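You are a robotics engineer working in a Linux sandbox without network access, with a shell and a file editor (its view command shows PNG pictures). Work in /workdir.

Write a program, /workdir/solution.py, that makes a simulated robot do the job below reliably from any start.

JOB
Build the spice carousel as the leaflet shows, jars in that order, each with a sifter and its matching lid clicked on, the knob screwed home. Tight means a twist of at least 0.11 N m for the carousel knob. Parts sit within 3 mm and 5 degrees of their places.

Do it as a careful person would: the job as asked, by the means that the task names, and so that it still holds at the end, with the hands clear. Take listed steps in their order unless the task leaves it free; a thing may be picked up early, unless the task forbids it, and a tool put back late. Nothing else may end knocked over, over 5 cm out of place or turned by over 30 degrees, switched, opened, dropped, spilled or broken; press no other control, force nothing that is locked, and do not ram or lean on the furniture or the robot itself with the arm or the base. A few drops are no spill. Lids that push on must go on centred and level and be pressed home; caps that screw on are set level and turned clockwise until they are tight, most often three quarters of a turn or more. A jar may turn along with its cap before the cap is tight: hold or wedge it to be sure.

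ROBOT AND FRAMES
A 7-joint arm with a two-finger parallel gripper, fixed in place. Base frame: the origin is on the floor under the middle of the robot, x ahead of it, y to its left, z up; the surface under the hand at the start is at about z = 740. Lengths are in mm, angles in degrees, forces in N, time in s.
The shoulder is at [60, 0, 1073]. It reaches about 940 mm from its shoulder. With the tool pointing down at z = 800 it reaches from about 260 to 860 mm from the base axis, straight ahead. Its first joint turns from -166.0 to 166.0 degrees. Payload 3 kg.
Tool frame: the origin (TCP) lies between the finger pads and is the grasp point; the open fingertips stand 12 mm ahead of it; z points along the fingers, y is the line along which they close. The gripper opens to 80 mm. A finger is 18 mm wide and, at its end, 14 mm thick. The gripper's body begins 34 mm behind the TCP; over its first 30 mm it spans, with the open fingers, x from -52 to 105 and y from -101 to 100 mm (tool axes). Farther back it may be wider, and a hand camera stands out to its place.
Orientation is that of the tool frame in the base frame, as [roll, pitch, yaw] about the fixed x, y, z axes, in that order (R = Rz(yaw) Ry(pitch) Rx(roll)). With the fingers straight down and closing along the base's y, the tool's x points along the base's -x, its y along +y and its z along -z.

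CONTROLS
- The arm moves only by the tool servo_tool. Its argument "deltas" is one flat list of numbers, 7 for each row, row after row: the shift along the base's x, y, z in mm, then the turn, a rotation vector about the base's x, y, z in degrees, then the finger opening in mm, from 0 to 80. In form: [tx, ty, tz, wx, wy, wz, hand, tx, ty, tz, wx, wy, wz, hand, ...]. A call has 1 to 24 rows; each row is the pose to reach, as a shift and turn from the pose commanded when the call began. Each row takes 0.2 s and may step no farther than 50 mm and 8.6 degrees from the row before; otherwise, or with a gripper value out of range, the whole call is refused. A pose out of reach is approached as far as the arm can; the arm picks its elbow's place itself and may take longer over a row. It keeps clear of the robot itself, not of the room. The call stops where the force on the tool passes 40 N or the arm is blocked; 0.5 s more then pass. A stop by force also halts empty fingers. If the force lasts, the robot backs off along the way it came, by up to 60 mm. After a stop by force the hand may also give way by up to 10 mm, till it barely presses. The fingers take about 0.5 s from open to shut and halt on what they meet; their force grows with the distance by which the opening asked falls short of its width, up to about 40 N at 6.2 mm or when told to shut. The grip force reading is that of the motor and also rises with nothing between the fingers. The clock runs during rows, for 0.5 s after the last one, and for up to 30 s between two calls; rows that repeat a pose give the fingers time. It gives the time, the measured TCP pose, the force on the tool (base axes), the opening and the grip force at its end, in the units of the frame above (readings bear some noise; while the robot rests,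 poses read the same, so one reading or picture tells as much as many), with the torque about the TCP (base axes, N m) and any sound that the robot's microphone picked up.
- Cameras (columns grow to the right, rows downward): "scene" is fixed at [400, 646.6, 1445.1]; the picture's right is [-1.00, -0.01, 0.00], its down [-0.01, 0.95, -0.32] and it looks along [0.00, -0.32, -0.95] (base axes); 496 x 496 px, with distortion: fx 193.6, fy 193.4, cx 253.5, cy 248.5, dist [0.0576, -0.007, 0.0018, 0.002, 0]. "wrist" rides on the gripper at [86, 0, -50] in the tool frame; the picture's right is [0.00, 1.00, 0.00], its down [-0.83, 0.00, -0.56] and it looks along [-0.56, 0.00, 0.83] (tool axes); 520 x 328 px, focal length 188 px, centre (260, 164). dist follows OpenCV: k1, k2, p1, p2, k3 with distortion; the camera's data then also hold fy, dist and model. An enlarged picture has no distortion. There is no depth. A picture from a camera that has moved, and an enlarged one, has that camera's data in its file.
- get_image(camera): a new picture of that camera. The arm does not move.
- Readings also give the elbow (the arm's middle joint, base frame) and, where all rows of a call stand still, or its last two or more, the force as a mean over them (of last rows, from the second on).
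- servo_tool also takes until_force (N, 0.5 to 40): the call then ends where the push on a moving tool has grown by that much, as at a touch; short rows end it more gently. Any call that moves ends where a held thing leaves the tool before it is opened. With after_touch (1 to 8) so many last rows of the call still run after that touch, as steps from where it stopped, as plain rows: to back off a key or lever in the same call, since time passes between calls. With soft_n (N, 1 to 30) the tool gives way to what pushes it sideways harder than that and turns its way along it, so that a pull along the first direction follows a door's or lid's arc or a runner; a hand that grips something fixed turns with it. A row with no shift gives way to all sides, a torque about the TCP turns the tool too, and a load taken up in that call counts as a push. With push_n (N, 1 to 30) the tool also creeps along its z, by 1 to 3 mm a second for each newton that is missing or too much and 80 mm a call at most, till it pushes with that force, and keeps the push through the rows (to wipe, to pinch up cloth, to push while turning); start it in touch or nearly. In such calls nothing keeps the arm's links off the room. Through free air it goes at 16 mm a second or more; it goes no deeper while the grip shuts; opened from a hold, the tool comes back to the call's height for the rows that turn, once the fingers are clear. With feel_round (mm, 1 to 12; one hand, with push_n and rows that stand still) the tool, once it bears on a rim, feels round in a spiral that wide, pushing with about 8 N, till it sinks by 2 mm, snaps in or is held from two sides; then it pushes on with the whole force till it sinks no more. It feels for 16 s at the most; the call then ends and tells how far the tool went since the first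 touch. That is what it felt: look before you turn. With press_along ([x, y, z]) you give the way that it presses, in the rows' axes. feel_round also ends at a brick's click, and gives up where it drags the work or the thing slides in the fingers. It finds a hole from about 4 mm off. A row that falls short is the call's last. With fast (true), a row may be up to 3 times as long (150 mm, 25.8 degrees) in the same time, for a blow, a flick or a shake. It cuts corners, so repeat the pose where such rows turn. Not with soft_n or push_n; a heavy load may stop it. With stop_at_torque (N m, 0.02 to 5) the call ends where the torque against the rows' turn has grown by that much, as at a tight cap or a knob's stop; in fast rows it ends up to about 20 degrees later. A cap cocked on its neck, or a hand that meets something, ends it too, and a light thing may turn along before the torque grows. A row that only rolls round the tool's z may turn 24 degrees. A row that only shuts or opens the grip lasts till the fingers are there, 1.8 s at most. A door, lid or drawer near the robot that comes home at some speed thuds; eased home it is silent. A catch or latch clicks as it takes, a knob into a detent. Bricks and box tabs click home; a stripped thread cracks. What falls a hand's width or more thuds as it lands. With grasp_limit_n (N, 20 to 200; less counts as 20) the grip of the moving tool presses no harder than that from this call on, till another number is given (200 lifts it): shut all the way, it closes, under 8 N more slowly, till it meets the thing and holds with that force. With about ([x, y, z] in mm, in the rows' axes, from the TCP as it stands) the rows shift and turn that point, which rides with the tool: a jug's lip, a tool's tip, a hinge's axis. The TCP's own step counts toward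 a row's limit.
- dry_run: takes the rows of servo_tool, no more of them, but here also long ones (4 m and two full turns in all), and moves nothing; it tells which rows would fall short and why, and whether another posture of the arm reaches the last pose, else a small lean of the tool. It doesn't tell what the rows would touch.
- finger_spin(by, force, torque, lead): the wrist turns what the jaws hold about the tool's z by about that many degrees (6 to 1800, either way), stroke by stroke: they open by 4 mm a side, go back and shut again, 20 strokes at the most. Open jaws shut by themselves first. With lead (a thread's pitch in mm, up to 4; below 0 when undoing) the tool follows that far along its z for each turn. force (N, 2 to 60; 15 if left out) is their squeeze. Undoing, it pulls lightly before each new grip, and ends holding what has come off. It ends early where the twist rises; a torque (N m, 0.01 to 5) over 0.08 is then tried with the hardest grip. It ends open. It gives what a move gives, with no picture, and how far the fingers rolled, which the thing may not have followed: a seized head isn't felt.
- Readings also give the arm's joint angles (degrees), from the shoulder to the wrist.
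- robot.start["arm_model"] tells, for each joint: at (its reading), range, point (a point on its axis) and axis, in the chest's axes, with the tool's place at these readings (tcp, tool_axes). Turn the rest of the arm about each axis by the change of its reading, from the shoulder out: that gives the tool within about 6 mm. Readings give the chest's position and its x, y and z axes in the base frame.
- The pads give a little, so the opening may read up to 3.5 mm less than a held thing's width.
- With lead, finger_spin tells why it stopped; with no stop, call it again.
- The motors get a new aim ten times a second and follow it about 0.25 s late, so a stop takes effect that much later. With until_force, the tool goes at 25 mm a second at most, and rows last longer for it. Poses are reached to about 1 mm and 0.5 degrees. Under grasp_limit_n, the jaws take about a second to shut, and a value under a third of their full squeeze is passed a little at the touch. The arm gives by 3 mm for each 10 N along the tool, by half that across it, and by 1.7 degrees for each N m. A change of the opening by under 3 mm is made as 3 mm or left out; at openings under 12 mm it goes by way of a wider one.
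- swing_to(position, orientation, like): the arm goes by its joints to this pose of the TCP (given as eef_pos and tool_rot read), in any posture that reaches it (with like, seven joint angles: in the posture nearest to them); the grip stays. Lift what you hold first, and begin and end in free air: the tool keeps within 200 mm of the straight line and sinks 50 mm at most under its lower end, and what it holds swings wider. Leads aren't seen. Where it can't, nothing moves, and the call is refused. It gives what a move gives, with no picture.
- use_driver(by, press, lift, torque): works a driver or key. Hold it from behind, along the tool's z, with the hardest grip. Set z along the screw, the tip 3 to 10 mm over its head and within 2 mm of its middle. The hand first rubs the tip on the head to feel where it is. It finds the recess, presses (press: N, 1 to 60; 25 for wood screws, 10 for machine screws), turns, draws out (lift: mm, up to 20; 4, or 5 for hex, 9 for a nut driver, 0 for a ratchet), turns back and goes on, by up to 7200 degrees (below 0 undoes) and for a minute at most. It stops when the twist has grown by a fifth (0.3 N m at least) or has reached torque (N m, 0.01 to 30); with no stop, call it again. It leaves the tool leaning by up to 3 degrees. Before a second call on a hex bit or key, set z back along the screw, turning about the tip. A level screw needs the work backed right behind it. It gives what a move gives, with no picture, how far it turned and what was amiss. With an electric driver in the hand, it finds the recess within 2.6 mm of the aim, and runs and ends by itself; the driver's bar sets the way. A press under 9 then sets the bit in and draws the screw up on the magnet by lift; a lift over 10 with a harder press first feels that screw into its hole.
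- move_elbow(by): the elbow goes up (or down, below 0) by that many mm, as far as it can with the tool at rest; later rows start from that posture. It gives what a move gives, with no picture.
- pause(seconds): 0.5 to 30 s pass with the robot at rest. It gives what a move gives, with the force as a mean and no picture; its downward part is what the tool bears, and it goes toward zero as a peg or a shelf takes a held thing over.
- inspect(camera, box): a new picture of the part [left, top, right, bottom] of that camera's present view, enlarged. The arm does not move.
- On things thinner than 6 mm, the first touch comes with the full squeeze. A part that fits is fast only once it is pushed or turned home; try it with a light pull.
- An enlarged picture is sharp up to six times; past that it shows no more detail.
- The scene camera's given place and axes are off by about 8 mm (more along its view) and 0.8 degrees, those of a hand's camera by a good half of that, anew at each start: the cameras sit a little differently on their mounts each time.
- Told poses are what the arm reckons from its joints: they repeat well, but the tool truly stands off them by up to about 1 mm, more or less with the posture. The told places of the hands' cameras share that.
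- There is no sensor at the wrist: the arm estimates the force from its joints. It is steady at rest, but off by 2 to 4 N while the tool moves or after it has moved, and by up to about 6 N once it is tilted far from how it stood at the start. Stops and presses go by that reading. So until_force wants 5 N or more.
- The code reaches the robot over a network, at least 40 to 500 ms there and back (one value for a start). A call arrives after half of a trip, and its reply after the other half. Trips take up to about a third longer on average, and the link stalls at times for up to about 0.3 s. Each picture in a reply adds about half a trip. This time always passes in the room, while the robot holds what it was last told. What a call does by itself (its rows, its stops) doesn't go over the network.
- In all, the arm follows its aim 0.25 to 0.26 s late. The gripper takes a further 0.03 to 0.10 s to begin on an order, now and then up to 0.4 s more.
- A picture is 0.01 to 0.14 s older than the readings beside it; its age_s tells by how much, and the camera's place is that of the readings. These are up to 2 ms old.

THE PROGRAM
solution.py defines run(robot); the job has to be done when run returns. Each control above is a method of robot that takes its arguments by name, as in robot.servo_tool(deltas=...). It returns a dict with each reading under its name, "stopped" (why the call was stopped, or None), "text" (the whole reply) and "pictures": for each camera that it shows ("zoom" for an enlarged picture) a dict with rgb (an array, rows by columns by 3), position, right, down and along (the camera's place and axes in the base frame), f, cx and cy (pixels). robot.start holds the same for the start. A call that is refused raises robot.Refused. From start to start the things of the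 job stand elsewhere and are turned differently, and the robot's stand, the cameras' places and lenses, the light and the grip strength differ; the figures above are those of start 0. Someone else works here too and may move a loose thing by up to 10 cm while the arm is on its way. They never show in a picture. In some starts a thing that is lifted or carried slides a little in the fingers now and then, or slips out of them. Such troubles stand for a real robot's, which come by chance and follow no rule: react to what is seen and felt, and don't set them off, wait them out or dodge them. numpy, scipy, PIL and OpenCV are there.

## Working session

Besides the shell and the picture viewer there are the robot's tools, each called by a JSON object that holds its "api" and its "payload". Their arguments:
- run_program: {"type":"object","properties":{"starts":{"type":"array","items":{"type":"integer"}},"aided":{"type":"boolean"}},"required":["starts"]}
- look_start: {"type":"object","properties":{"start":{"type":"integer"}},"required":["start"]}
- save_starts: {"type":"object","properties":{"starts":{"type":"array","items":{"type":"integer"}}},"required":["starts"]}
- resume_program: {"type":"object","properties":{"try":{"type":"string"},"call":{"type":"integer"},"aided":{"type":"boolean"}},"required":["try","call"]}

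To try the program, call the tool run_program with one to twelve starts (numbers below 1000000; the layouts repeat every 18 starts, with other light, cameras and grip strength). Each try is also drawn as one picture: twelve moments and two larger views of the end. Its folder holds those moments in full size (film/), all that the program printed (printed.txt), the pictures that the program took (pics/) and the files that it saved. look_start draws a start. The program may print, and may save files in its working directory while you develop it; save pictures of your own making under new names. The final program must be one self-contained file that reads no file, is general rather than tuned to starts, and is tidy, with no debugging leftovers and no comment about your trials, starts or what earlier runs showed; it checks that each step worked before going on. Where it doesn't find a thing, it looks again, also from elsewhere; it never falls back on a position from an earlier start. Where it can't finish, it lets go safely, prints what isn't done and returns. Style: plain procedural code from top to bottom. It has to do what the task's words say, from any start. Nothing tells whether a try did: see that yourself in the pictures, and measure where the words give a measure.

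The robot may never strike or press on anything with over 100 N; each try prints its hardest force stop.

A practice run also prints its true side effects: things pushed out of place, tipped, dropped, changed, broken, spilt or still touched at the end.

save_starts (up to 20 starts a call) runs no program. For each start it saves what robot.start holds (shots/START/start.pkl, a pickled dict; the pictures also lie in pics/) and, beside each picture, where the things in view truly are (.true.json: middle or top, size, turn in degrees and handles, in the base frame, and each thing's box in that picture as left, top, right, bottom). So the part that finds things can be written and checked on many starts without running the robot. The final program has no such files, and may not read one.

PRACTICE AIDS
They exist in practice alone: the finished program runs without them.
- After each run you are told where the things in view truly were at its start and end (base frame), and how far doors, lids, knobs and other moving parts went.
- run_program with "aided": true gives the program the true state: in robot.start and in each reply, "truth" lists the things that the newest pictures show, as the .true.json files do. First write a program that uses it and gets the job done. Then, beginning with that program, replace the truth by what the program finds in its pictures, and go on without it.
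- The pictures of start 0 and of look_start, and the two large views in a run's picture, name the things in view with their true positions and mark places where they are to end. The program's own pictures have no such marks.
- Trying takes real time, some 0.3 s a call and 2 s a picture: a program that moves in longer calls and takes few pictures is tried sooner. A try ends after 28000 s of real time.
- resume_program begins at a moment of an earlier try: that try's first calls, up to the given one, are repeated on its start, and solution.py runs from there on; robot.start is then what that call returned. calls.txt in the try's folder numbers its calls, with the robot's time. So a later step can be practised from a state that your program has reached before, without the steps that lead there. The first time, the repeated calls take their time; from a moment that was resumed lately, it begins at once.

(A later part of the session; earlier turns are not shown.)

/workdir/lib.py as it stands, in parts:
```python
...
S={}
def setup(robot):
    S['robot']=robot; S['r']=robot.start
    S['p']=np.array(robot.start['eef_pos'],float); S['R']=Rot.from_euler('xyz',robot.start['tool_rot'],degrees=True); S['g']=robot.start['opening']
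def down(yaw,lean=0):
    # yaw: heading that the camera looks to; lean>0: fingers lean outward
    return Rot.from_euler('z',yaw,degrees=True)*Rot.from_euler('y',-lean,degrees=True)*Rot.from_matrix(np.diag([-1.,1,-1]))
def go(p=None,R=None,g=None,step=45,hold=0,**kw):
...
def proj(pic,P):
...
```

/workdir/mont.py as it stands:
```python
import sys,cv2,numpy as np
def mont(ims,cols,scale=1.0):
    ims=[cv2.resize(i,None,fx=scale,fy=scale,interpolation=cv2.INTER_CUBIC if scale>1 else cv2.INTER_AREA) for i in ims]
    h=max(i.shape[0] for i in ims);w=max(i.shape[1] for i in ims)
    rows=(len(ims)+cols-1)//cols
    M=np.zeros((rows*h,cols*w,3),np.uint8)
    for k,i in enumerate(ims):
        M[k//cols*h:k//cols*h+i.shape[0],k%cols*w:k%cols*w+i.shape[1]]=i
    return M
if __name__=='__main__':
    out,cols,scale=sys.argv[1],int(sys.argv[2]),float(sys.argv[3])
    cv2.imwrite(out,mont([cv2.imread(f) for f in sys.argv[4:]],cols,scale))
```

{"api": "run_program", "payload": {"starts": [1], "aided": true}}

```text
start 1: the program ran to its end; ended at 7 s after 9 calls; force stops 0; side effects: none; picture: runs/003_start1/film.png
truly, at the start (base frame, mm): carousel base middle [641.0, -21.0, 831.0], turned -87.0 degrees; glide ring middle [696.0, 147.0, 745.0], turned 165.0 degrees; carousel deck middle [529.0, 218.0, 761.0], turned -18.0 degrees; carousel column middle [796.0, 86.0, 784.0], turned 112.0 degrees; brass carousel collar middle [550.0, 453.0, 744.0], turned -1.0 degrees; sage spice jar middle [630.0, -309.0, 779.0], turned 13.0 degrees; spice sifter middle [709.0, -309.0, 747.0], turned -7.0 degrees; paprika spice jar middle [739.0, -582.0, 779.0], turned 133.0 degrees; spice sifter middle [785.0, -58.0, 747.0], turned 18.0 degrees; turmeric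 spice jar middle [764.0, -233.0, 779.0], turned 7.0 degrees; spice sifter middle [575.0, -395.0, 747.0], turned 51.0 degrees; garlic spice jar middle [681.0, -235.0, 779.0], turned 121.0 degrees; spice sifter middle [393.0, -56.0, 747.0], turned -99.0 degrees; pepper spice jar middle [787.0, -151.0, 779.0], turned -134.0 degrees; spice sifter middle [467.0, -422.0, 747.0], turned -107.0 degrees; carousel knob middle [791.0, 248.0, 757.0], turned 156.0 degrees
truly, at the end (base frame, mm): carousel base middle [641.0, -21.0, 831.0], turned -87.0 degrees; glide ring middle [696.0, 147.0, 745.0], turned 165.0 degrees; carousel deck middle [529.0, 218.0, 761.0], turned -18.0 degrees; carousel column middle [796.0, 86.0, 784.0], turned 112.0 degrees; brass carousel collar middle [550.0, 453.0, 744.0], turned -1.0 degrees; sage spice jar middle [630.0, -309.0, 779.0], turned 13.0 degrees; spice sifter middle [709.0, -309.0, 747.0], turned -7.0 degrees; paprika spice jar middle [739.0, -582.0, 779.0], turned 133.0 degrees; spice sifter middle [785.0, -58.0, 747.0], turned 18.0 degrees; turmeric spice jar middle [764.0, -233.0, 779.0], turned 7.0 degrees; spice sifter middle [575.0, -395.0, 747.0], turned 51.0 degrees; garlic spice jar middle [681.0, -235.0, 779.0], turned 121.0 degrees; spice sifter middle [393.0, -56.0, 747.0], turned -99.0 degrees; pepper spice jar middle [787.0, -151.0, 779.0], turned -134.0 degrees; spice sifter middle [467.0, -422.0, 747.0], turned -107.0 degrees; carousel knob middle [791.0, 248.0, 757.0], turned 156.0 degrees
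.0028, 1.    , 0.0012]), 'down': array([ 0.4349, -0.0024,  0.9004]), 'along': array([ 0.9004, -0.002 , -0.4349]), 'f': 489.9, 'cx': 0.0, 'cy': 62.6, 'age_s': 0.032, 'rgb': (328, 520, 3)}
[{'name': 'carousel base', 'centre': [641.0, -21.0, 831.0], 'size': [168.0, 168.0, 181.0], 'yaw': -87.0, 'tilt': 0, 'foot_top_z': [740.0, 921.0]}, {'name': 'glide ring', 'centre': [696.0, 147.0, 745.0], 'size': [52.0, 49.0, 10.0], 'yaw': 165.0, 'tilt': 0, 'foot_top_z': [740.0, 750.0]}, {'name': 'carousel deck', 'centre': [529.0, 218.0, 761.0], 'size': [176.0, 177.0, 42.0], 'yaw': -18.0, 'tilt': 0, 'foot_top_z': [740.0, 782.0]}, {'name': 'carousel column', 'centre': [796.0, 86.0, 784.0], 'size': [28.0, 27.0, 88.0], 'yaw': 112.0, 'tilt': 0, 'foot_top_z': [740.0, 828.0]}, {'name': 'brass carousel collar', 'centre': [550.0, 453.0, 744.0], 'size': [36.0, 34.0, 9.0], 'yaw': -1.0, 'tilt': 0, 'foot_top_z': [740.0, 749.0]}, {'name': 'sage spice jar', 'centre': [630.0, -309.0, 779.0], 'size': [44.0, 44.0, 78.0], 'yaw': 13.0, 'tilt': 0, 'foot_top_z': [740.0, 818.0]}, {'name': 'spice sifter', 'centre': [709.0, -309.0, 747.0], 'size': [37.0, 37.0, 15.0], 'yaw': -7.0, 'tilt': 0, 'foot_top_z': [740.0, 755.0]}, {'name': 'paprika spice jar', 'centre': [739.0, -582.0, 779.0], 'size': [44.0, 44.0, 78.0], 'yaw': 133.0, 'tilt': 0, 'foot_top_z': [740.0, 818.0]}, {'name': 'spice sifter', 'centre': [785.0, -58.0, 747.0], 'size': [37.0, 37.0, 15.0], 'yaw': 18.0, 'tilt': 0, 'foot_top_z': [740.0, 755.0]}, {'name': 'turmeric spice jar', 'centre': [764.0, -233.0, 779.0], 'size': [44.0, 44.0, 78.0], 'yaw': 7.0, 'tilt': 0, 'foot_top_z': [740.0, 818.0]}, {'name': 'spice sifter', 'centre': [575.0, -395.0, 747.0], 'size': [37.0, 37.0, 15.0], 'yaw': 51.0, 'tilt': 0, 'foot_top_z': [740.0, 755.0]}, {'name': 'garlic spice jar',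 'centre': [681.0, -235.0, 779.0], 'size': [44.0, 44.0, 78.0], 'yaw': 121.0, 'tilt': 0, 'foot_top_z': [740.0, 818.0]}, {'name': 'spice sifter', 'centre': [393.0, -56.0, 747.0], 'size': [37.0, 37.0, 15.0], 'yaw': -99.0, 'tilt': 0, 'foot_top_z': [740.0, 755.0]}, {'name': 'pepper spice jar', 'centre': [787.0, -151.0, 779.0], 'size': [44.0, 44.0, 78.0], 'yaw': -134.0, 'tilt': 0, 'foot_top_z': [740.0, 818.0]}, {'name': 'spice sifter', 'centre': [467.0, -422.0, 747.0], 'size': [37.0, 37.0, 15.0], 'yaw': -107.0, 'tilt': 0, 'foot_top_z': [740.0, 755.0]}, {'name': 'carousel knob', 'centre': [791.0, 248.0, 757.0], 'size': [38.0, 38.0, 34.0], 'yaw': 156.0, 'tilt': 0, 'foot_top_z': [740.0, 774.0]}]
```

```bash
cd /workdir; ls runs/003_start1 runs/003_start1/pics; cut -c1-260 runs/003_start1/printed.txt | head -50; cat runs/003_start1/calls.txt | cut -c1-200; cd runs/003_start1/pics; python3 /workdir/mont.py /workdir/v/a.png 3 1 *wrist.png *zoom*.png
```

```text
runs/003_start1:
calls.txt
film
film.png
pics
printed.txt
solution.py

runs/003_start1/pics:
000_scene.json
000_scene.png
000_wrist.json
000_wrist.png
003_wrist.json
003_wrist.png
004_zoom.json
004_zoom.png
005_zoom.json
005_zoom.png
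007_zoom.json
007_zoom.png
008_zoom.json
008_zoom.png
009_zoom.json
009_zoom.png
010_zoom.json
010_zoom.png
dict_keys(['stopped', 'text', 'time', 'eef_pos', 'tool_rot', 'wrist_force', 'wrist_torque', 'opening', 'finger_force', 'joint angles', 'elbow', 'chest position', 'chest axes', 'truth', 'pictures', 'arm_model'])
time: 2.6
eef_pos: [600.2, -20.7, 1049.9]
tool_rot: [-179.8, 25.1, 179.7]
wrist_force: [0.7, -1.3, 2.3]
wrist_torque: [0.15, 0.32, -0.02]
opening: 80.0
finger_force: 0.0
joint angles: [28.7, -10.1, -31.5, 140.9, -10.4, 23.0, 5.4]
elbow: [93.1, -30.9, 1396.0]
joints allow a turn about the tool's z of: [120.0, -250.0]
chest position: [0.0, -0.1, 1072.8]
chest axes: [[1.0, 0.0001, 0.0], [-0.0001, 1.0, 0.0], [0.0, 0.0, 1.0]]
dict_keys([])
time: 4.1
eef_pos: [700.3, -20.9, 999.8]
tool_rot: [-180.0, 29.9, 179.9]
wrist_force: [0.2, 2.3, 0.5]
wrist_torque: [-0.16, -0.03, -0.13]
opening: 80.0
finger_force: 0.1
joint angles: [27.8, 13.3, -28.3, 125.8, 23.3, 13.5, -19.3]
elbow: [205.0, 32.1, 1364.1]
joints allow a turn about the tool's z of: [160.0, -250.0]
chest position: [0.1, -0.1, 1072.8]
chest axes: [[1.0, 0.0, 0.0], [0.0, 1.0, 0.0], [0.0, 0.0, 1.0]]
taken
2.00 times; it has an f, cx and cy of its own {'position': array([ 599.9,  -20.9, 1001.3]), 'right': array([0.0028, 1.    , 0.0012]), 'down': array([ 0.4349, -0.0023,  0.9004]), 'along': array([ 0.9004, -0.0021, -0.4349]), 'f': 376.9, 'cx': 260.0, 'cy': 248.0,
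2.00 times; it has an f, cx and cy of its own {'position': array([ 599.9,  -20.9, 1001.4]), 'right': array([0.0028, 1.    , 0.0012]), 'down': array([ 0.4348, -0.0024,  0.9005]), 'along': array([ 0.9005, -0.0021, -0.4348]), 'f': 376.9, 'cx': 260.0, 'cy': 48.0, 
2.60 times; it has an f, cx and cy of its own {'position': array([ 599.9,  -20.9, 1001.4]), 'right': array([0.0028, 1.    , 0.0013]), 'down': array([ 0.4349, -0.0024,  0.9005]), 'along': array([ 0.9005, -0.002 , -0.4349]), 'f': 489.9, 'cx': 520.0, 'cy': 322.6,
2.60 times; it has an f, cx and cy of its own {'position': array([ 599.9,  -20.9, 1001.3]), 'right': array([0.0028, 1.    , 0.0012]), 'down': array([ 0.4349, -0.0024,  0.9004]), 'along': array([ 0.9004, -0.002 , -0.4349]), 'f': 489.9, 'cx': 0.0, 'cy': 322.6, '
2.60 times; it has an f, cx and cy of its own {'position': array([ 599.9,  -20.9, 1001.3]), 'right': array([0.0028, 1.    , 0.0012]), 'down': array([ 0.4349, -0.0024,  0.9004]), 'along': array([ 0.9004, -0.0021, -0.4349]), 'f': 489.9, 'cx': 520.0, 'cy': 62.6, 
2.60 times; it has an f, cx and cy of its own {'position': array([ 599.9,  -20.9, 1001.4]), 'right': array([0.0028, 1.    , 0.0012]), 'down': array([ 0.4349, -0.0024,  0.9004]), 'along': array([ 0.9004, -0.002 , -0.4349]), 'f': 489.9, 'cx': 0.0, 'cy': 62.6, 'a
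[{'name': 'carousel base', 'centre': [641.0, -21.0, 831.0], 'size': [168.0, 168.0, 181.0], 'yaw': -87.0, 'tilt': 0, 'foot_top_z': [740.0, 921.0]}, {'name': 'glide ring', 'centre': [696.0, 147.0, 745.0], 'size': [52.0, 49.0, 10.0], 'yaw': 165.0, 'tilt': 0, 'foo
1 2.6 s servo_tool
2 4.1 s servo_tool
3 4.5 s get_image
4 4.8 s inspect
5 5.2 s inspect
6 5.6 s inspect
7 6.1 s inspect
8 6.5 s inspect
9 6.9 s inspect
```

View /workdir/v/a.png

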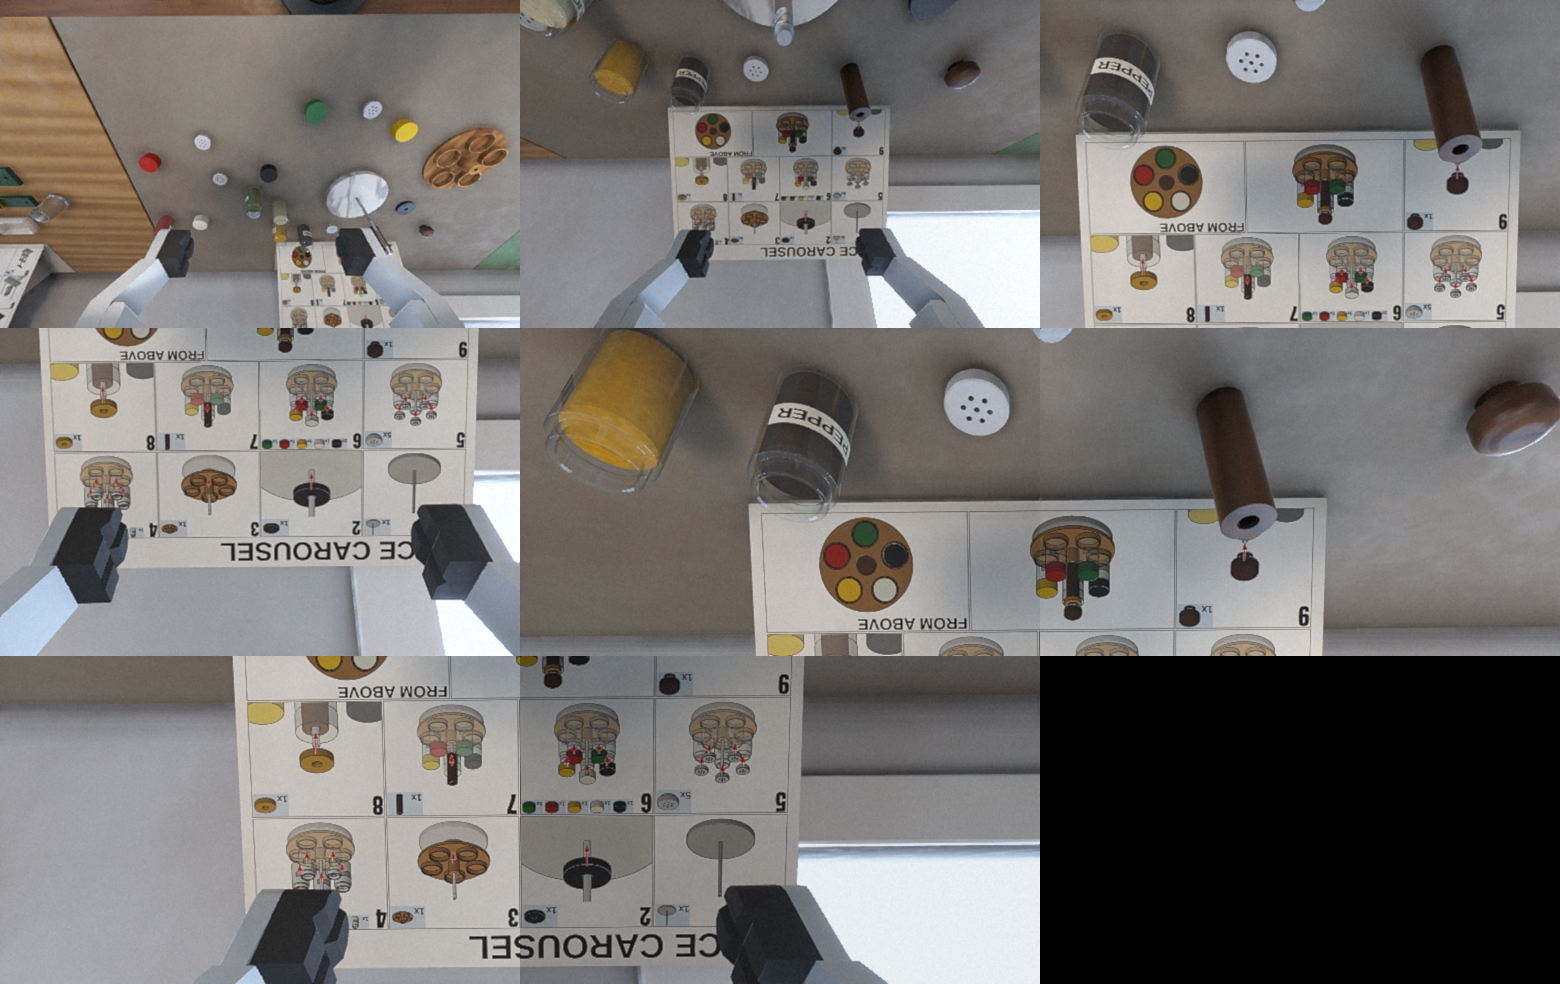

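```bash
cd /workdir; cat lib.py > solution.py; cat >> solution.py <<'E'
def zoom(robot,pic,P,k=6,cam='wrist'):
    u,v=proj(pic,P)[0]; h,w=pic['rgb'].shape[:2]
    bw,bh=w/k/2,h/k/2
    u=np.clip(u,bw,w-bw);v=np.clip(v,bh,h-bh)
    return robot.inspect(camera=cam,box=[float(u-bw),float(v-bh),float(u+bw),float(v+bh)])['pictures']['zoom']
def run(robot):
    setup(robot)
    r=go([600,-21,1050],down(0,25))
    r=go([740,-21,1040],down(0,45),g=80)
    r=robot.get_image(camera='wrist')
    ims=[]
    for v in (60,110,160):
      for u in (170,250,330):
        r=robot.inspect(camera='wrist',box=[u-50,v-32,u+50,v+32])
E
```

```text
(no output)
```

{"api": "run_program", "payload": {"starts": [1]}}

```text
start 1: the program ran to its end; ended at 8 s after 12 calls; force stops 0; side effects: none; picture: runs/004_start1/film.png
truly, at the start (base frame, mm): carousel base middle [641.0, -21.0, 831.0], turned -87.0 degrees; glide ring middle [696.0, 147.0, 745.0], turned 165.0 degrees; carousel deck middle [529.0, 218.0, 761.0], turned -18.0 degrees; carousel column middle [796.0, 86.0, 784.0], turned 112.0 degrees; brass carousel collar middle [550.0, 453.0, 744.0], turned -1.0 degrees; sage spice jar middle [630.0, -309.0, 779.0], turned 13.0 degrees; spice sifter middle [709.0, -309.0, 747.0], turned -7.0 degrees; paprika spice jar middle [739.0, -582.0, 779.0], turned 133.0 degrees; spice sifter middle [785.0, -58.0, 747.0], turned 18.0 degrees; turmeric spice jar middle [764.0, -233.0, 779.0], turned 7.0 degrees; spice sifter middle [575.0, -395.0, 747.0], turned 51.0 degrees; garlic spice jar middle [681.0, -235.0, 779.0], turned 121.0 degrees; spice sifter middle [393.0, -56.0, 747.0], turned -99.0 degrees; pepper spice jar middle [787.0, -151.0, 779.0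], turned -134.0 degrees; spice sifter middle [467.0, -422.0, 747.0], turned -107.0 degrees; carousel knob middle [791.0, 248.0, 757.0], turned 156.0 degrees
truly, at the end (base frame, mm): carousel base middle [641.0, -21.0, 831.0], turned -87.0 degrees; glide ring middle [696.0, 147.0, 745.0], turned 165.0 degrees; carousel deck middle [529.0, 218.0, 761.0], turned -18.0 degrees; carousel column middle [796.0, 86.0, 784.0], turned 112.0 degrees; brass carousel collar middle [550.0, 453.0, 744.0], turned -1.0 degrees; sage spice jar middle [630.0, -309.0, 779.0], turned 13.0 degrees; spice sifter middle [709.0, -309.0, 747.0], turned -7.0 degrees; paprika spice jar middle [739.0, -582.0, 779.0], turned 133.0 degrees; spice sifter middle [785.0, -58.0, 747.0], turned 18.0 degrees; turmeric spice jar middle [764.0, -233.0, 779.0], turned 7.0 degrees; spice sifter middle [575.0, -395.0, 747.0], turned 51.0 degrees; garlic spice jar middle [681.0, -235.0, 779.0], turned 121.0 degrees; spice sifter middle [393.0, -56.0, 747.0], turned -99.0 degrees; pepper spice jar middle [787.0, -151.0, 779.0], turned -134.0 degrees; spice sifter middle [467.0, -422.0, 747.0], turned -107.0 degrees; carousel knob middle [791.0, 248.0, 757.0], turned 156.0 degrees
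```

```bash
cd /workdir/runs/004_start1/pics; python3 /workdir/mont.py /workdir/v/a.png 3 1 *zoom*.png; python3 -c "
import cv2
i=cv2.imread('/workdir/v/a.png');cv2.imwrite('/workdir/v/a.png',i[::-1,::-1])"
```

```text
(no output)
```

View /workdir/v/a.png

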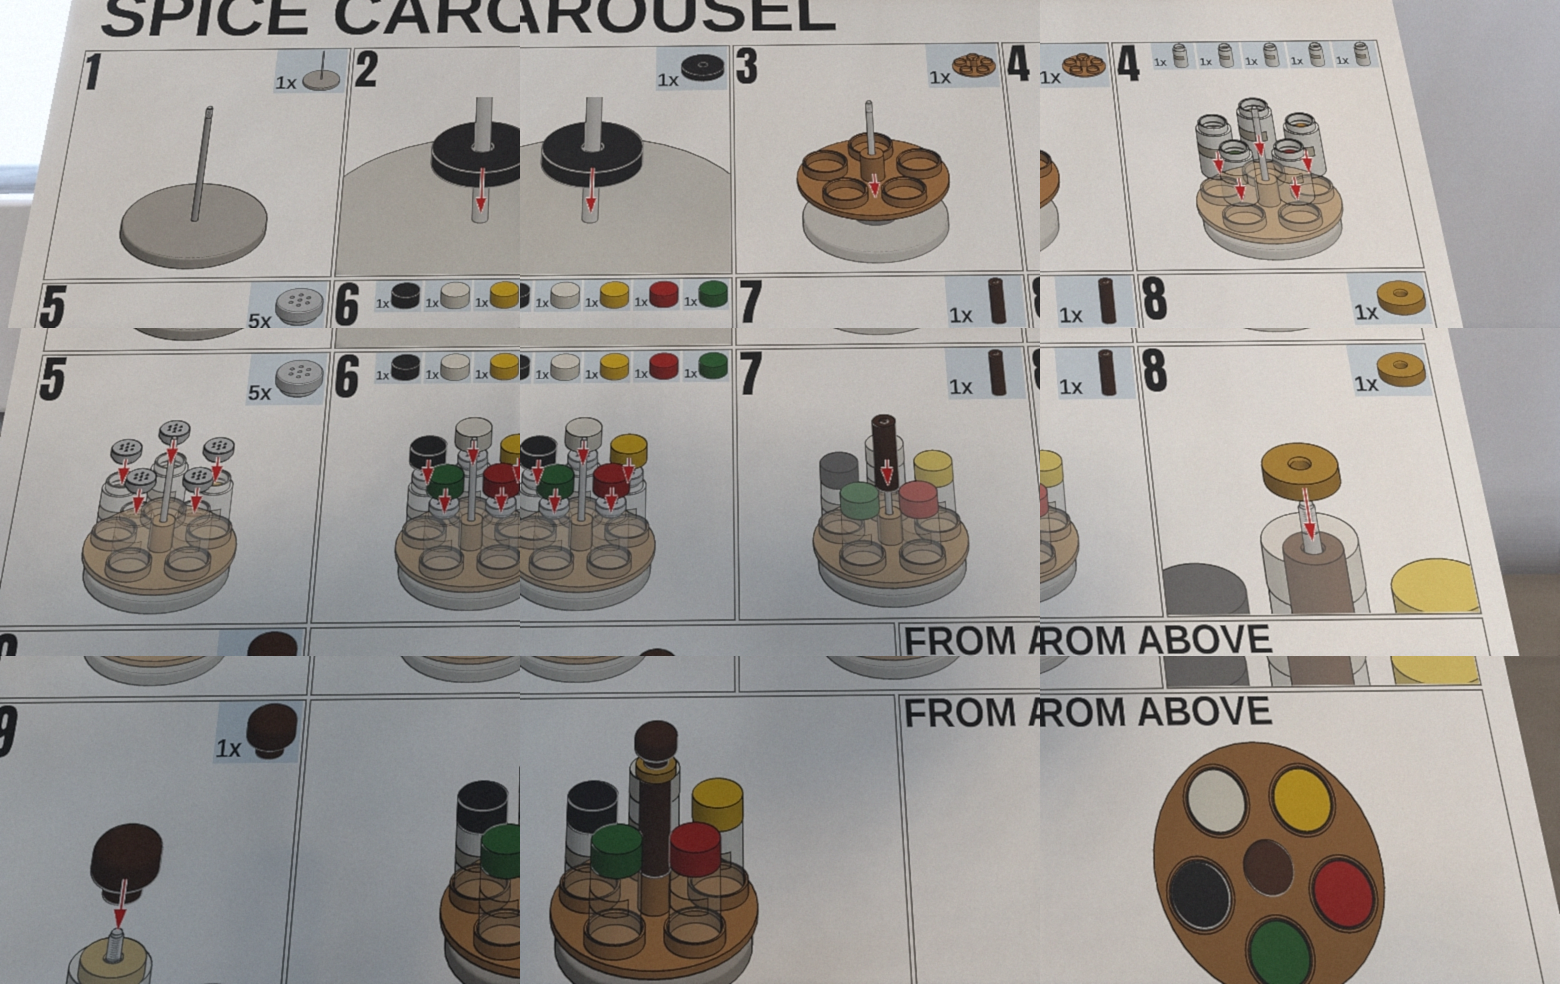

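```bash
cd /workdir
cat >> lib.py <<'E'
def zoom(robot,pic,P,k=6,cam='wrist'):
    u,v=proj(pic,P)[0]; h,w=pic['rgb'].shape[:2]
    bw,bh=w/k/2,h/k/2
    u=np.clip(u,bw,w-bw);v=np.clip(v,bh,h-bh)
    return robot.inspect(camera=cam,box=[float(u-bw),float(v-bh),float(u+bw),float(v+bh)])['pictures']['zoom']
E
cat lib.py > solution.py; cat >> solution.py <<'E'
import pickle
def run(robot):
    setup(robot)
    sc=robot.start['pictures']['scene']
    out=[]
    P=np.array([400,-250,1080.])
    d=P+[0,0,0]-sc['position'];d/=np.linalg.norm(d)
    a=np.degrees(np.arcsin(-d[2]))
    Rb=Rot.from_euler('x',-a,degrees=True)
    for R,g in ((Rb*down(0),40),(Rb*down(90),40),(Rb*down(-90),40),(Rot.from_euler('x',-a-80,degrees=True)*down(0),40)):
        r=go(P,R,g=g,hold=2); print(r['text'])
        z=zoom(robot,sc,P+R.apply([0,0,-50]),3,'scene')
        out.append((r['eef_pos'],r['tool_rot'],z))
    pickle.dump(out,open('grip.pkl','wb'))
E
```

```text
(no output)
```

{"api": "run_program", "payload": {"starts": [1], "aided": true}}

```text
start 1: the program ran to its end; ended at 17 s after 8 calls; force stops 0; side effects: none; picture: runs/005_start1/film.png
truly, at the start (base frame, mm): carousel base middle [641.0, -21.0, 831.0], turned -87.0 degrees; glide ring middle [696.0, 147.0, 745.0], turned 165.0 degrees; carousel deck middle [529.0, 218.0, 761.0], turned -18.0 degrees; carousel column middle [796.0, 86.0, 784.0], turned 112.0 degrees; brass carousel collar middle [550.0, 453.0, 744.0], turned -1.0 degrees; sage spice jar middle [630.0, -309.0, 779.0], turned 13.0 degrees; spice sifter middle [709.0, -309.0, 747.0], turned -7.0 degrees; paprika spice jar middle [739.0, -582.0, 779.0], turned 133.0 degrees; spice sifter middle [785.0, -58.0, 747.0], turned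 18.0 degrees; turmeric spice jar middle [764.0, -233.0, 779.0], turned 7.0 degrees; spice sifter middle [575.0, -395.0, 747.0], turned 51.0 degrees; garlic spice jar middle [681.0, -235.0, 779.0], turned 121.0 degrees; spice sifter middle [393.0, -56.0, 747.0], turned -99.0 degrees; pepper spice jar middle [787.0, -151.0, 779.0], turned -134.0 degrees; spice sifter middle [467.0, -422.0, 747.0], turned -107.0 degrees; carousel knob middle [791.0, 248.0, 757.0], turned 156.0 degrees
truly, at the end (base frame, mm): carousel base middle [641.0, -21.0, 831.0], turned -87.0 degrees; glide ring middle [696.0, 147.0, 745.0], turned 165.0 degrees; carousel deck middle [529.0, 218.0, 761.0], turned -18.0 degrees; carousel column middle [796.0, 86.0, 784.0], turned 112.0 degrees; brass carousel collar middle [550.0, 453.0, 744.0], turned -1.0 degrees; sage spice jar middle [630.0, -309.0, 779.0], turned 13.0 degrees; spice sifter middle [709.0, -309.0, 747.0], turned -7.0 degrees; paprika spice jar middle [739.0, -582.0, 779.0], turned 133.0 degrees; spice sifter middle [785.0, -58.0, 747.0], turned 18.0 degrees; turmeric spice jar middle [764.0, -233.0, 779.0], turned 7.0 degrees; spice sifter middle [575.0, -395.0, 747.0], turned 51.0 degrees; garlic spice jar middle [681.0, -235.0, 779.0], turned 121.0 degrees; pepper spice jar middle [787.0, -151.0, 779.0], turned -134.0 degrees; spice sifter middle [467.0, -422.0, 747.0], turned -107.0 degrees; carousel knob middle [791.0, 248.0, 757.0], turned 156.0 degrees; green spice lid middle [396.0, -173.0, 751.0], turned 171.0 degrees
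time: 2.3
eef_pos: [400.3, -249.9, 1080.2]
tool_rot: [-136.9, 0.3, 180.0]
wrist_force: [-0.3, -1.3, 1.1]
mean force: [-0.39, -1.43, 1.22]
wrist_torque: [0.18, 0.02, 0.21]
opening: 40.0
finger_force: 0.0
joint angles: [-4.2, -31.1, -18.7, 152.7, -62.9, 57.5, 14.9]
elbow: [-37.9, -18.9, 1384.2]
joints allow a turn about the tool's z of: [110.0, -230.0]
chest position: [0.0, -0.1, 1072.8]
chest axes: [[1.0, 0.0, 0.0], [0.0, 1.0, 0.0], [0.0, 0.0, 1.0]]
time: 6.1
eef_pos: [399.9, -250.3, 1080.0]
tool_rot: [-179.9, -42.8, -90.2]
wrist_force: [0.0, -1.7, 2.4]
mean force: [-0.12, -1.57, 2.47]
wrist_torque: [0.27, -0.13, 0.23]
opening: 40.0
finger_force: 0.1
joint angles: [4.8, -32.9, -26.4, 152.1, -65.8, 61.9, -73.5]
elbow: [-46.0, -46.0, 1379.0]
joints allow a turn about the tool's z of: [200.0, -140.0]
chest position: [0.0, -0.1, 1072.8]
chest axes: [[1.0, 0.0, 0.0], [0.0, 1.0, 0.0], [0.0, 0.0, 1.0]]
time: 12.0
eef_pos: [400.1, -250.1, 1080.2]
tool_rot: [180.0, 42.9, 90.0]
wrist_force: [0.2, -2.2, 1.4]
mean force: [-0.04, -2.05, 1.36]
wrist_torque: [0.39, -0.05, 0.27]
opening: 40.0
finger_force: 0.0
joint angles: [-13.0, -29.9, -11.0, 153.0, -59.3, 54.1, 102.5]
elbow: [-28.8, 4.0, 1387.0]
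joints allow a turn about the tool's z of: [20.0, -320.0]
chest position: [0.0, -0.1, 1072.8]
chest axes: [[1.0, 0.0, 0.0], [0.0, 1.0, 0.0], [0.0, 0.0, 1.0]]
time: 16.4
eef_pos: [399.8, -249.7, 1080.3]
tool_rot: [-57.2, 0.2, 179.9]
wrist_force: [-2.3, 0.2, 2.8]
mean force: [-2.31, 0.27, 2.84]
wrist_torque: [0.4, -0.06, 0.21]
opening: 40.0
finger_force: 0.0
joint angles: [-11.8, 6.3, 6.1, 156.1, -106.4, 120.0, 69.7]
elbow: [175.0, -14.8, 1378.0]
joints allow a turn about the tool's z of: [40.0, -270.0]
chest position: [0.0, -0.1, 1072.8]
chest axes: [[1.0, 0.0, 0.0], [0.0, 1.0, 0.0], [0.0, 0.0, 1.0]]
```

```bash
cd /workdir; cat > g.py <<'E'
import pickle,cv2,numpy as np,sys
from lib import *
from mont import mont
ims=[]
for p,e,z in pickle.load(open(sys.argv[1],'rb')):
    R=Rot.from_euler('xyz',e,degrees=True)
    print(R.inv().apply(np.array(p)-z['position']))
    im=cv2.cvtColor(z['rgb'],cv2.COLOR_RGB2BGR).copy()
    for ax,c in zip(np.eye(3),[(0,0,255),(0,255,0),(255,0,0)]):
        q=proj(z,[p,p+R.apply(ax*20)]).astype(int)
        cv2.line(im,tuple(q[0]),tuple(q[1]),c,1)
    ims.append(im)
cv2.imwrite('v/a.png',mont(ims,2,1))
E
python3 g.py runs/005_start1/grip.pkl
```

```text
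[  1.61584328 538.12955435  -2.4559694 ]
[-537.97775583    1.47738133    0.78203285]
[ 5.37990685e+02  1.00000000e-01 -4.38864051e-01]
[   2.16593021   93.6088951  -530.00887116]
```

View /workdir/v/a.png

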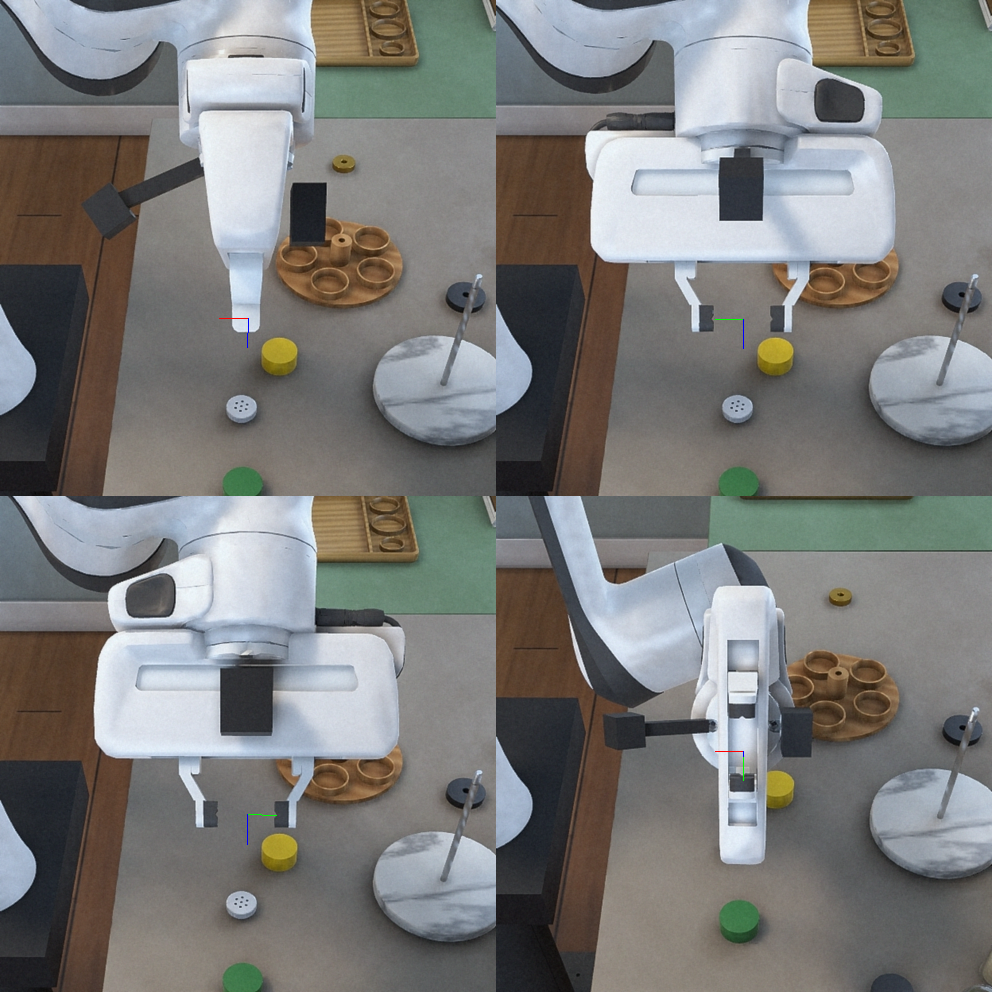

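```bash
cd /workdir
cat lib.py > solution.py; cat >> solution.py <<'E'
import pickle
CAM=np.array([86,0,-50.]);ALONG=np.array([-.56,0,.83])
def run(robot):
    setup(robot)
    T={t['name']:np.array(t['centre']) for t in robot.start['truth']}
    T['spice sifter']=np.array([575,-395,747.]);T['lid']=np.array([396,-173,751.]);T['rod']=np.array([641,-21,905.])
    out=[]
    for n,k in (('lid',4),('spice sifter',5),('sage spice jar',2.6),('rod',4),('carousel base',1.2),('carousel deck',1.5),('glide ring',4),('carousel column',2.4),('carousel knob',4),('brass carousel collar',5)):
        P=T[n]; h=np.degrees(np.arctan2(P[1],P[0]-60))
        R=down(h,0)
        C=P-Rot.from_euler('z',h,degrees=True).apply([230,0,-150 if P[2]<800 else -60])
        if n=='carousel deck': C[2]+=60
        if n=='lid': C=P-Rot.from_euler('z',h,degrees=True).apply([100,0,-150])
        p=C-R.apply(CAM)
        go([*S['p'][:2],1000]);go([*p[:2],1000],R)
        r=go(p,R,hold=2)
        pic=robot.get_image(camera='wrist')['pictures']['wrist']
        z=zoom(robot,pic,P,k)
        out.append((n,P,z))
    go([*S['p'][:2],1000])
    pickle.dump(out,open('parts.pkl','wb'))
E
```

```text
(no output)
```

{"api": "run_program", "payload": {"starts": [1], "aided": true}}

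```text
start 1: the program ran to its end; ended at 58 s after 51 calls; force stops 0; side effects: none; picture: runs/006_start1/film.png
truly, at the start (base frame, mm): carousel base middle [641.0, -21.0, 831.0], turned -87.0 degrees; glide ring middle [696.0, 147.0, 745.0], turned 165.0 degrees; carousel deck middle [529.0, 218.0, 761.0], turned -18.0 degrees; carousel column middle [796.0, 86.0, 784.0], turned 112.0 degrees; brass carousel collar middle [550.0, 453.0, 744.0], turned -1.0 degrees; sage spice jar middle [630.0, -309.0, 779.0], turned 13.0 degrees; spice sifter middle [709.0, -309.0, 747.0], turned -7.0 degrees; paprika spice jar middle [739.0, -582.0, 779.0], turned 133.0 degrees; spice sifter middle [785.0, -58.0, 747.0], turned 18.0 degrees; turmeric spice jar middle [764.0, -233.0, 779.0], turned 7.0 degrees; spice sifter middle [575.0, -395.0, 747.0], turned 51.0 degrees; garlic spice jar middle [681.0, -235.0, 779.0], turned 121.0 degrees; spice sifter middle [393.0, -56.0, 747.0], turned -99.0 degrees; pepper spice jar middle [787.0, -151.0, 779.0], turned -134.0 degrees; spice sifter middle [467.0, -422.0, 747.0], turned -107.0 degrees; carousel knob middle [791.0, 248.0, 757.0], turned 156.0 degrees
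truly, at the end (base frame, mm): carousel base middle [641.0, -21.0, 831.0], turned -87.0 degrees; glide ring middle [696.0, 147.0, 745.0], turned 165.0 degrees; carousel deck middle [529.0, 218.0, 761.0], turned -18.0 degrees; carousel column middle [796.0, 86.0, 784.0], turned 112.0 degrees; brass carousel collar middle [550.0, 453.0, 744.0], turned -1.0 degrees; sage spice jar middle [630.0, -309.0, 779.0], turned 13.0 degrees; spice sifter middle [709.0, -309.0, 747.0], turned -7.0 degrees; paprika spice jar middle [739.0, -582.0, 779.0], turned 133.0 degrees; spice sifter middle [785.0, -58.0, 747.0], turned 18.0 degrees; turmeric spice jar middle [764.0, -233.0, 779.0], turned 7.0 degrees; spice sifter middle [575.0, -395.0, 747.0], turned 51.0 degrees; garlic spice jar middle [681.0, -235.0, 779.0], turned 121.0 degrees; spice sifter middle [393.0, -56.0, 747.0], turned -99.0 degrees; pepper spice jar middle [787.0, -151.0, 779.0], turned -134.0 degrees; spice sifter middle [467.0, -422.0, 747.0], turned -107.0 degrees; carousel knob middle [791.0, 248.0, 757.0], turned 156.0 degrees
```

```bash
cd /workdir; cat > g2.py <<'E'
import pickle,cv2,numpy as np,sys
from lib import *
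from mont import mont
ims=[]
for n,P,z in pickle.load(open(sys.argv[1],'rb')):
    im=cv2.cvtColor(z['rgb'],cv2.COLOR_RGB2BGR).copy()
    ims.append(im[::-1,::-1][:,60:-60])
cv2.imwrite('v/a.png',mont(ims,4,1))
E
python3 g2.py runs/006_start1/parts.pkl
```

```text
(no output)
```

View /workdir/v/a.png

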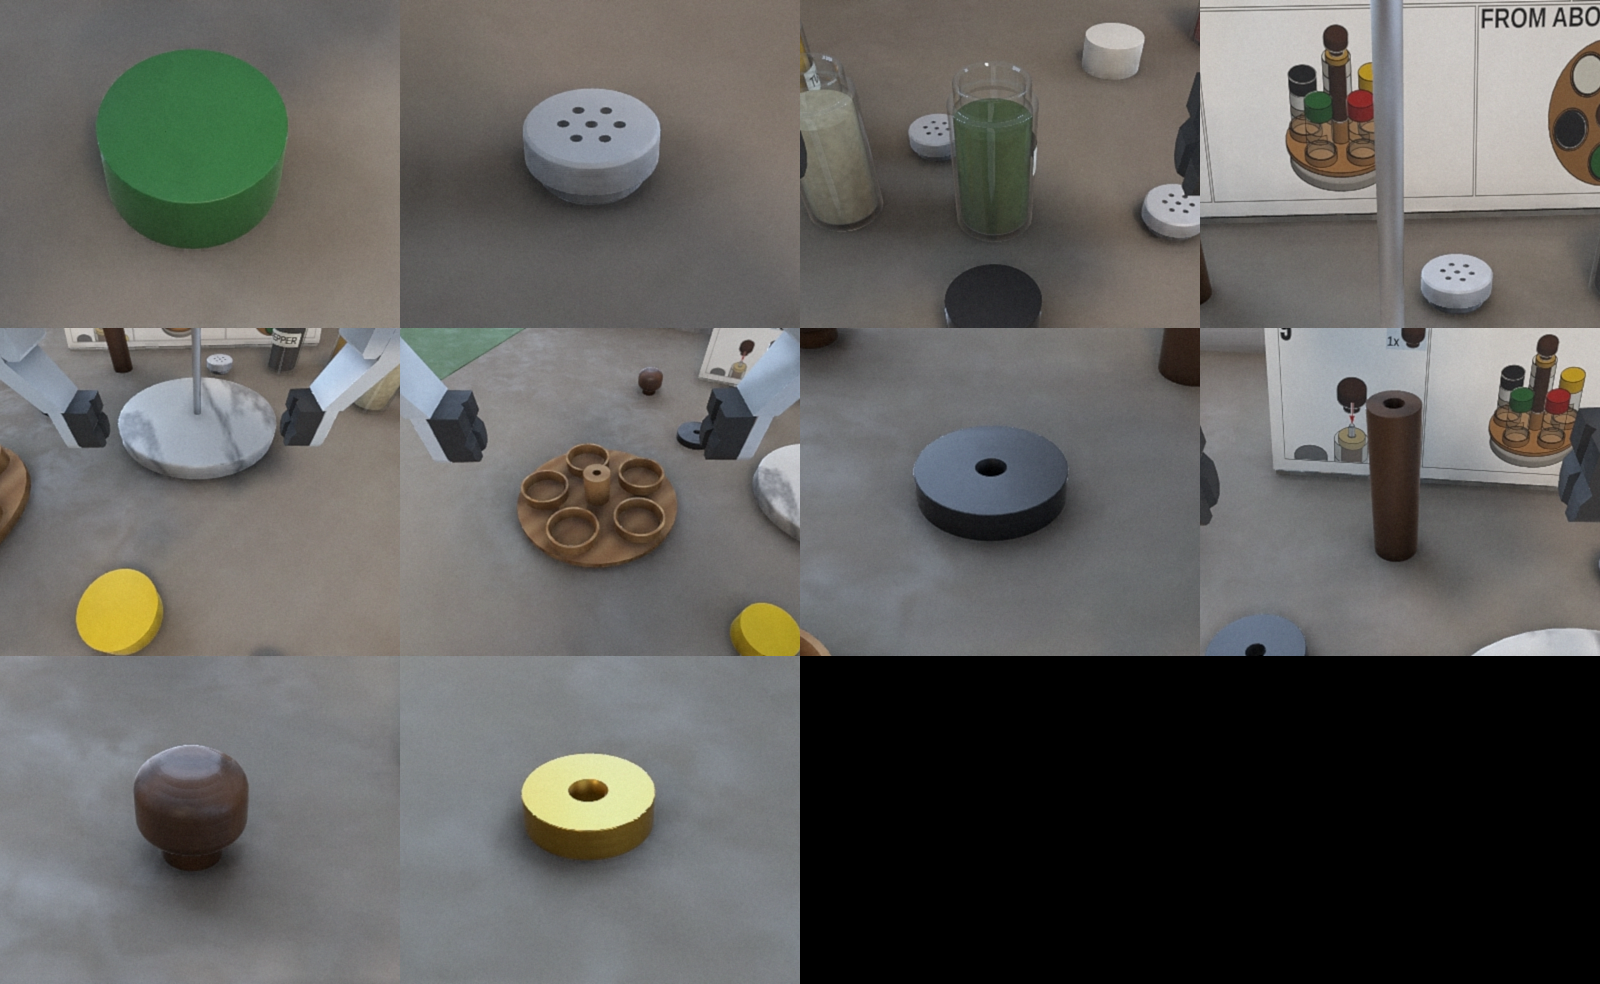

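```bash
cd /workdir; cat lib.py > solution.py; cat >> solution.py <<'E'
import pickle
CAM=np.array([86,0,-50.]);ALONG=np.array([-.56,0,.83])
def run(robot):
    setup(robot)
    T={t['name']:np.array(t['centre']) for t in robot.start['truth']}
    T['spice sifter']=np.array([575,-395,747.]);T['lid']=np.array([396,-173,751.]);T['rod']=np.array([641,-21,910.]);T['carousel base'][2]=756
    out=[]
    for n,size in (('lid',70),('spice sifter',60),('sage spice jar',120),('garlic spice jar',120),('rod',50),('carousel base',230),('carousel deck',220),('glide ring',70),('carousel knob',70),('carousel column',120),('brass carousel collar',60)):
        P=T[n]; h=np.degrees(np.arctan2(P[1],P[0]-60))
        for dy,el,lean in ((0,70,-15),(-70,45,0),(60,30,15)):
            if P[0]>750: dy*=.5; lean=max(lean,0); el=min(el,55)
            R=down(h+dy,lean)
            hh=max(935-P[2]+50 if np.hypot(P[0]-641,P[1]+21)<330 else 190, 90)
            if n=='rod': hh=90 if el<50 else 120
            dist=hh/np.sin(np.radians(el))
            if dist>330: el=np.degrees(np.arcsin(hh/330));dist=330
            C=P-Rot.from_euler('z',h+dy,degrees=True).apply([dist*np.cos(np.radians(el)),0,-hh])
            p=C-R.apply(CAM)
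            go([*p[:2],max(S['p'][2],960)],R)
            r=go(p,R,hold=2)
            pic=robot.get_image(camera='wrist')['pictures']['wrist']
            z=zoom(robot,pic,P,min(6,max(1.05,328*dist/188/size)))
            out.append((n,P,z,r['eef_pos'],r['tool_rot']))
            go([*S['p'][:2],max(S['p'][2],960)])
    pickle.dump(out,open('parts.pkl','wb'))
E
```

```text
(no output)
```

{"api": "run_program", "payload": {"starts": [1], "aided": true}}

```text
start 1: the program ran to its end; ended at 204 s after 165 calls; force stops 0; side effects: none; picture: runs/007_start1/film.png
truly, at the start (base frame, mm): carousel base middle [641.0, -21.0, 831.0], turned -87.0 degrees; glide ring middle [696.0, 147.0, 745.0], turned 165.0 degrees; carousel deck middle [529.0, 218.0, 761.0], turned -18.0 degrees; carousel column middle [796.0, 86.0, 784.0], turned 112.0 degrees; brass carousel collar middle [550.0, 453.0, 744.0], turned -1.0 degrees; sage spice jar middle [630.0, -309.0, 779.0], turned 13.0 degrees; spice sifter middle [709.0, -309.0, 747.0], turned -7.0 degrees; paprika spice jar middle [739.0, -582.0, 779.0], turned 133.0 degrees; spice sifter middle [785.0, -58.0, 747.0], turned 18.0 degrees; turmeric spice jar middle [764.0, -233.0, 779.0], turned 7.0 degrees; spice sifter middle [575.0, -395.0, 747.0], turned 51.0 degrees; garlic spice jar middle [681.0, -235.0, 779.0], turned 121.0 degrees; spice sifter middle [393.0, -56.0, 747.0], turned -99.0 degrees; pepper spice jar middle [787.0, -151.0, 779.0], turned -134.0 degrees; spice sifter middle [467.0, -422.0, 747.0], turned -107.0 degrees; carousel knob middle [791.0, 248.0, 757.0], turned 156.0 degrees
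truly, at the end (base frame, mm): carousel base middle [641.0, -21.0, 831.0], turned -87.0 degrees; glide ring middle [696.0, 147.0, 745.0], turned 165.0 degrees; carousel deck middle [529.0, 218.0, 761.0], turned -18.0 degrees; carousel column middle [796.0, 86.0, 784.0], turned 112.0 degrees; brass carousel collar middle [550.0, 453.0, 744.0], turned -1.0 degrees; sage spice jar middle [630.0, -309.0, 779.0], turned 13.0 degrees; spice sifter middle [709.0, -309.0, 747.0], turned -7.0 degrees; paprika spice jar middle [739.0, -582.0, 779.0], turned 133.0 degrees; spice sifter middle [785.0, -58.0, 747.0], turned 18.0 degrees; turmeric spice jar middle [764.0, -233.0, 779.0], turned 7.0 degrees; spice sifter middle [575.0, -395.0, 747.0], turned 51.0 degrees; garlic spice jar middle [681.0, -235.0, 779.0], turned 121.0 degrees; spice sifter middle [393.0, -56.0, 747.0], turned -99.0 degrees; pepper spice jar middle [787.0, -151.0, 779.0], turned -134.0 degrees; spice sifter middle [467.0, -422.0, 747.0], turned -107.0 degrees; carousel knob middle [791.0, 248.0, 757.0], turned 156.0 degrees
```

```bash
cd /workdir; cat > g2.py <<'E'
import pickle,cv2,numpy as np,sys
from lib import *
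from mont import mont
ims=[]
for n,P,z,*_ in pickle.load(open(sys.argv[1],'rb')):
    im=cv2.cvtColor(z['rgb'],cv2.COLOR_RGB2BGR).copy()
    if n in('sage spice jar','rod','carousel deck','carousel knob'): ims.append(im[::-1,::-1][:,60:-60])
cv2.imwrite('v/a.png',mont(ims,3,1))
E
python3 g2.py runs/007_start1/parts.pkl
```

```text
(no output)
```

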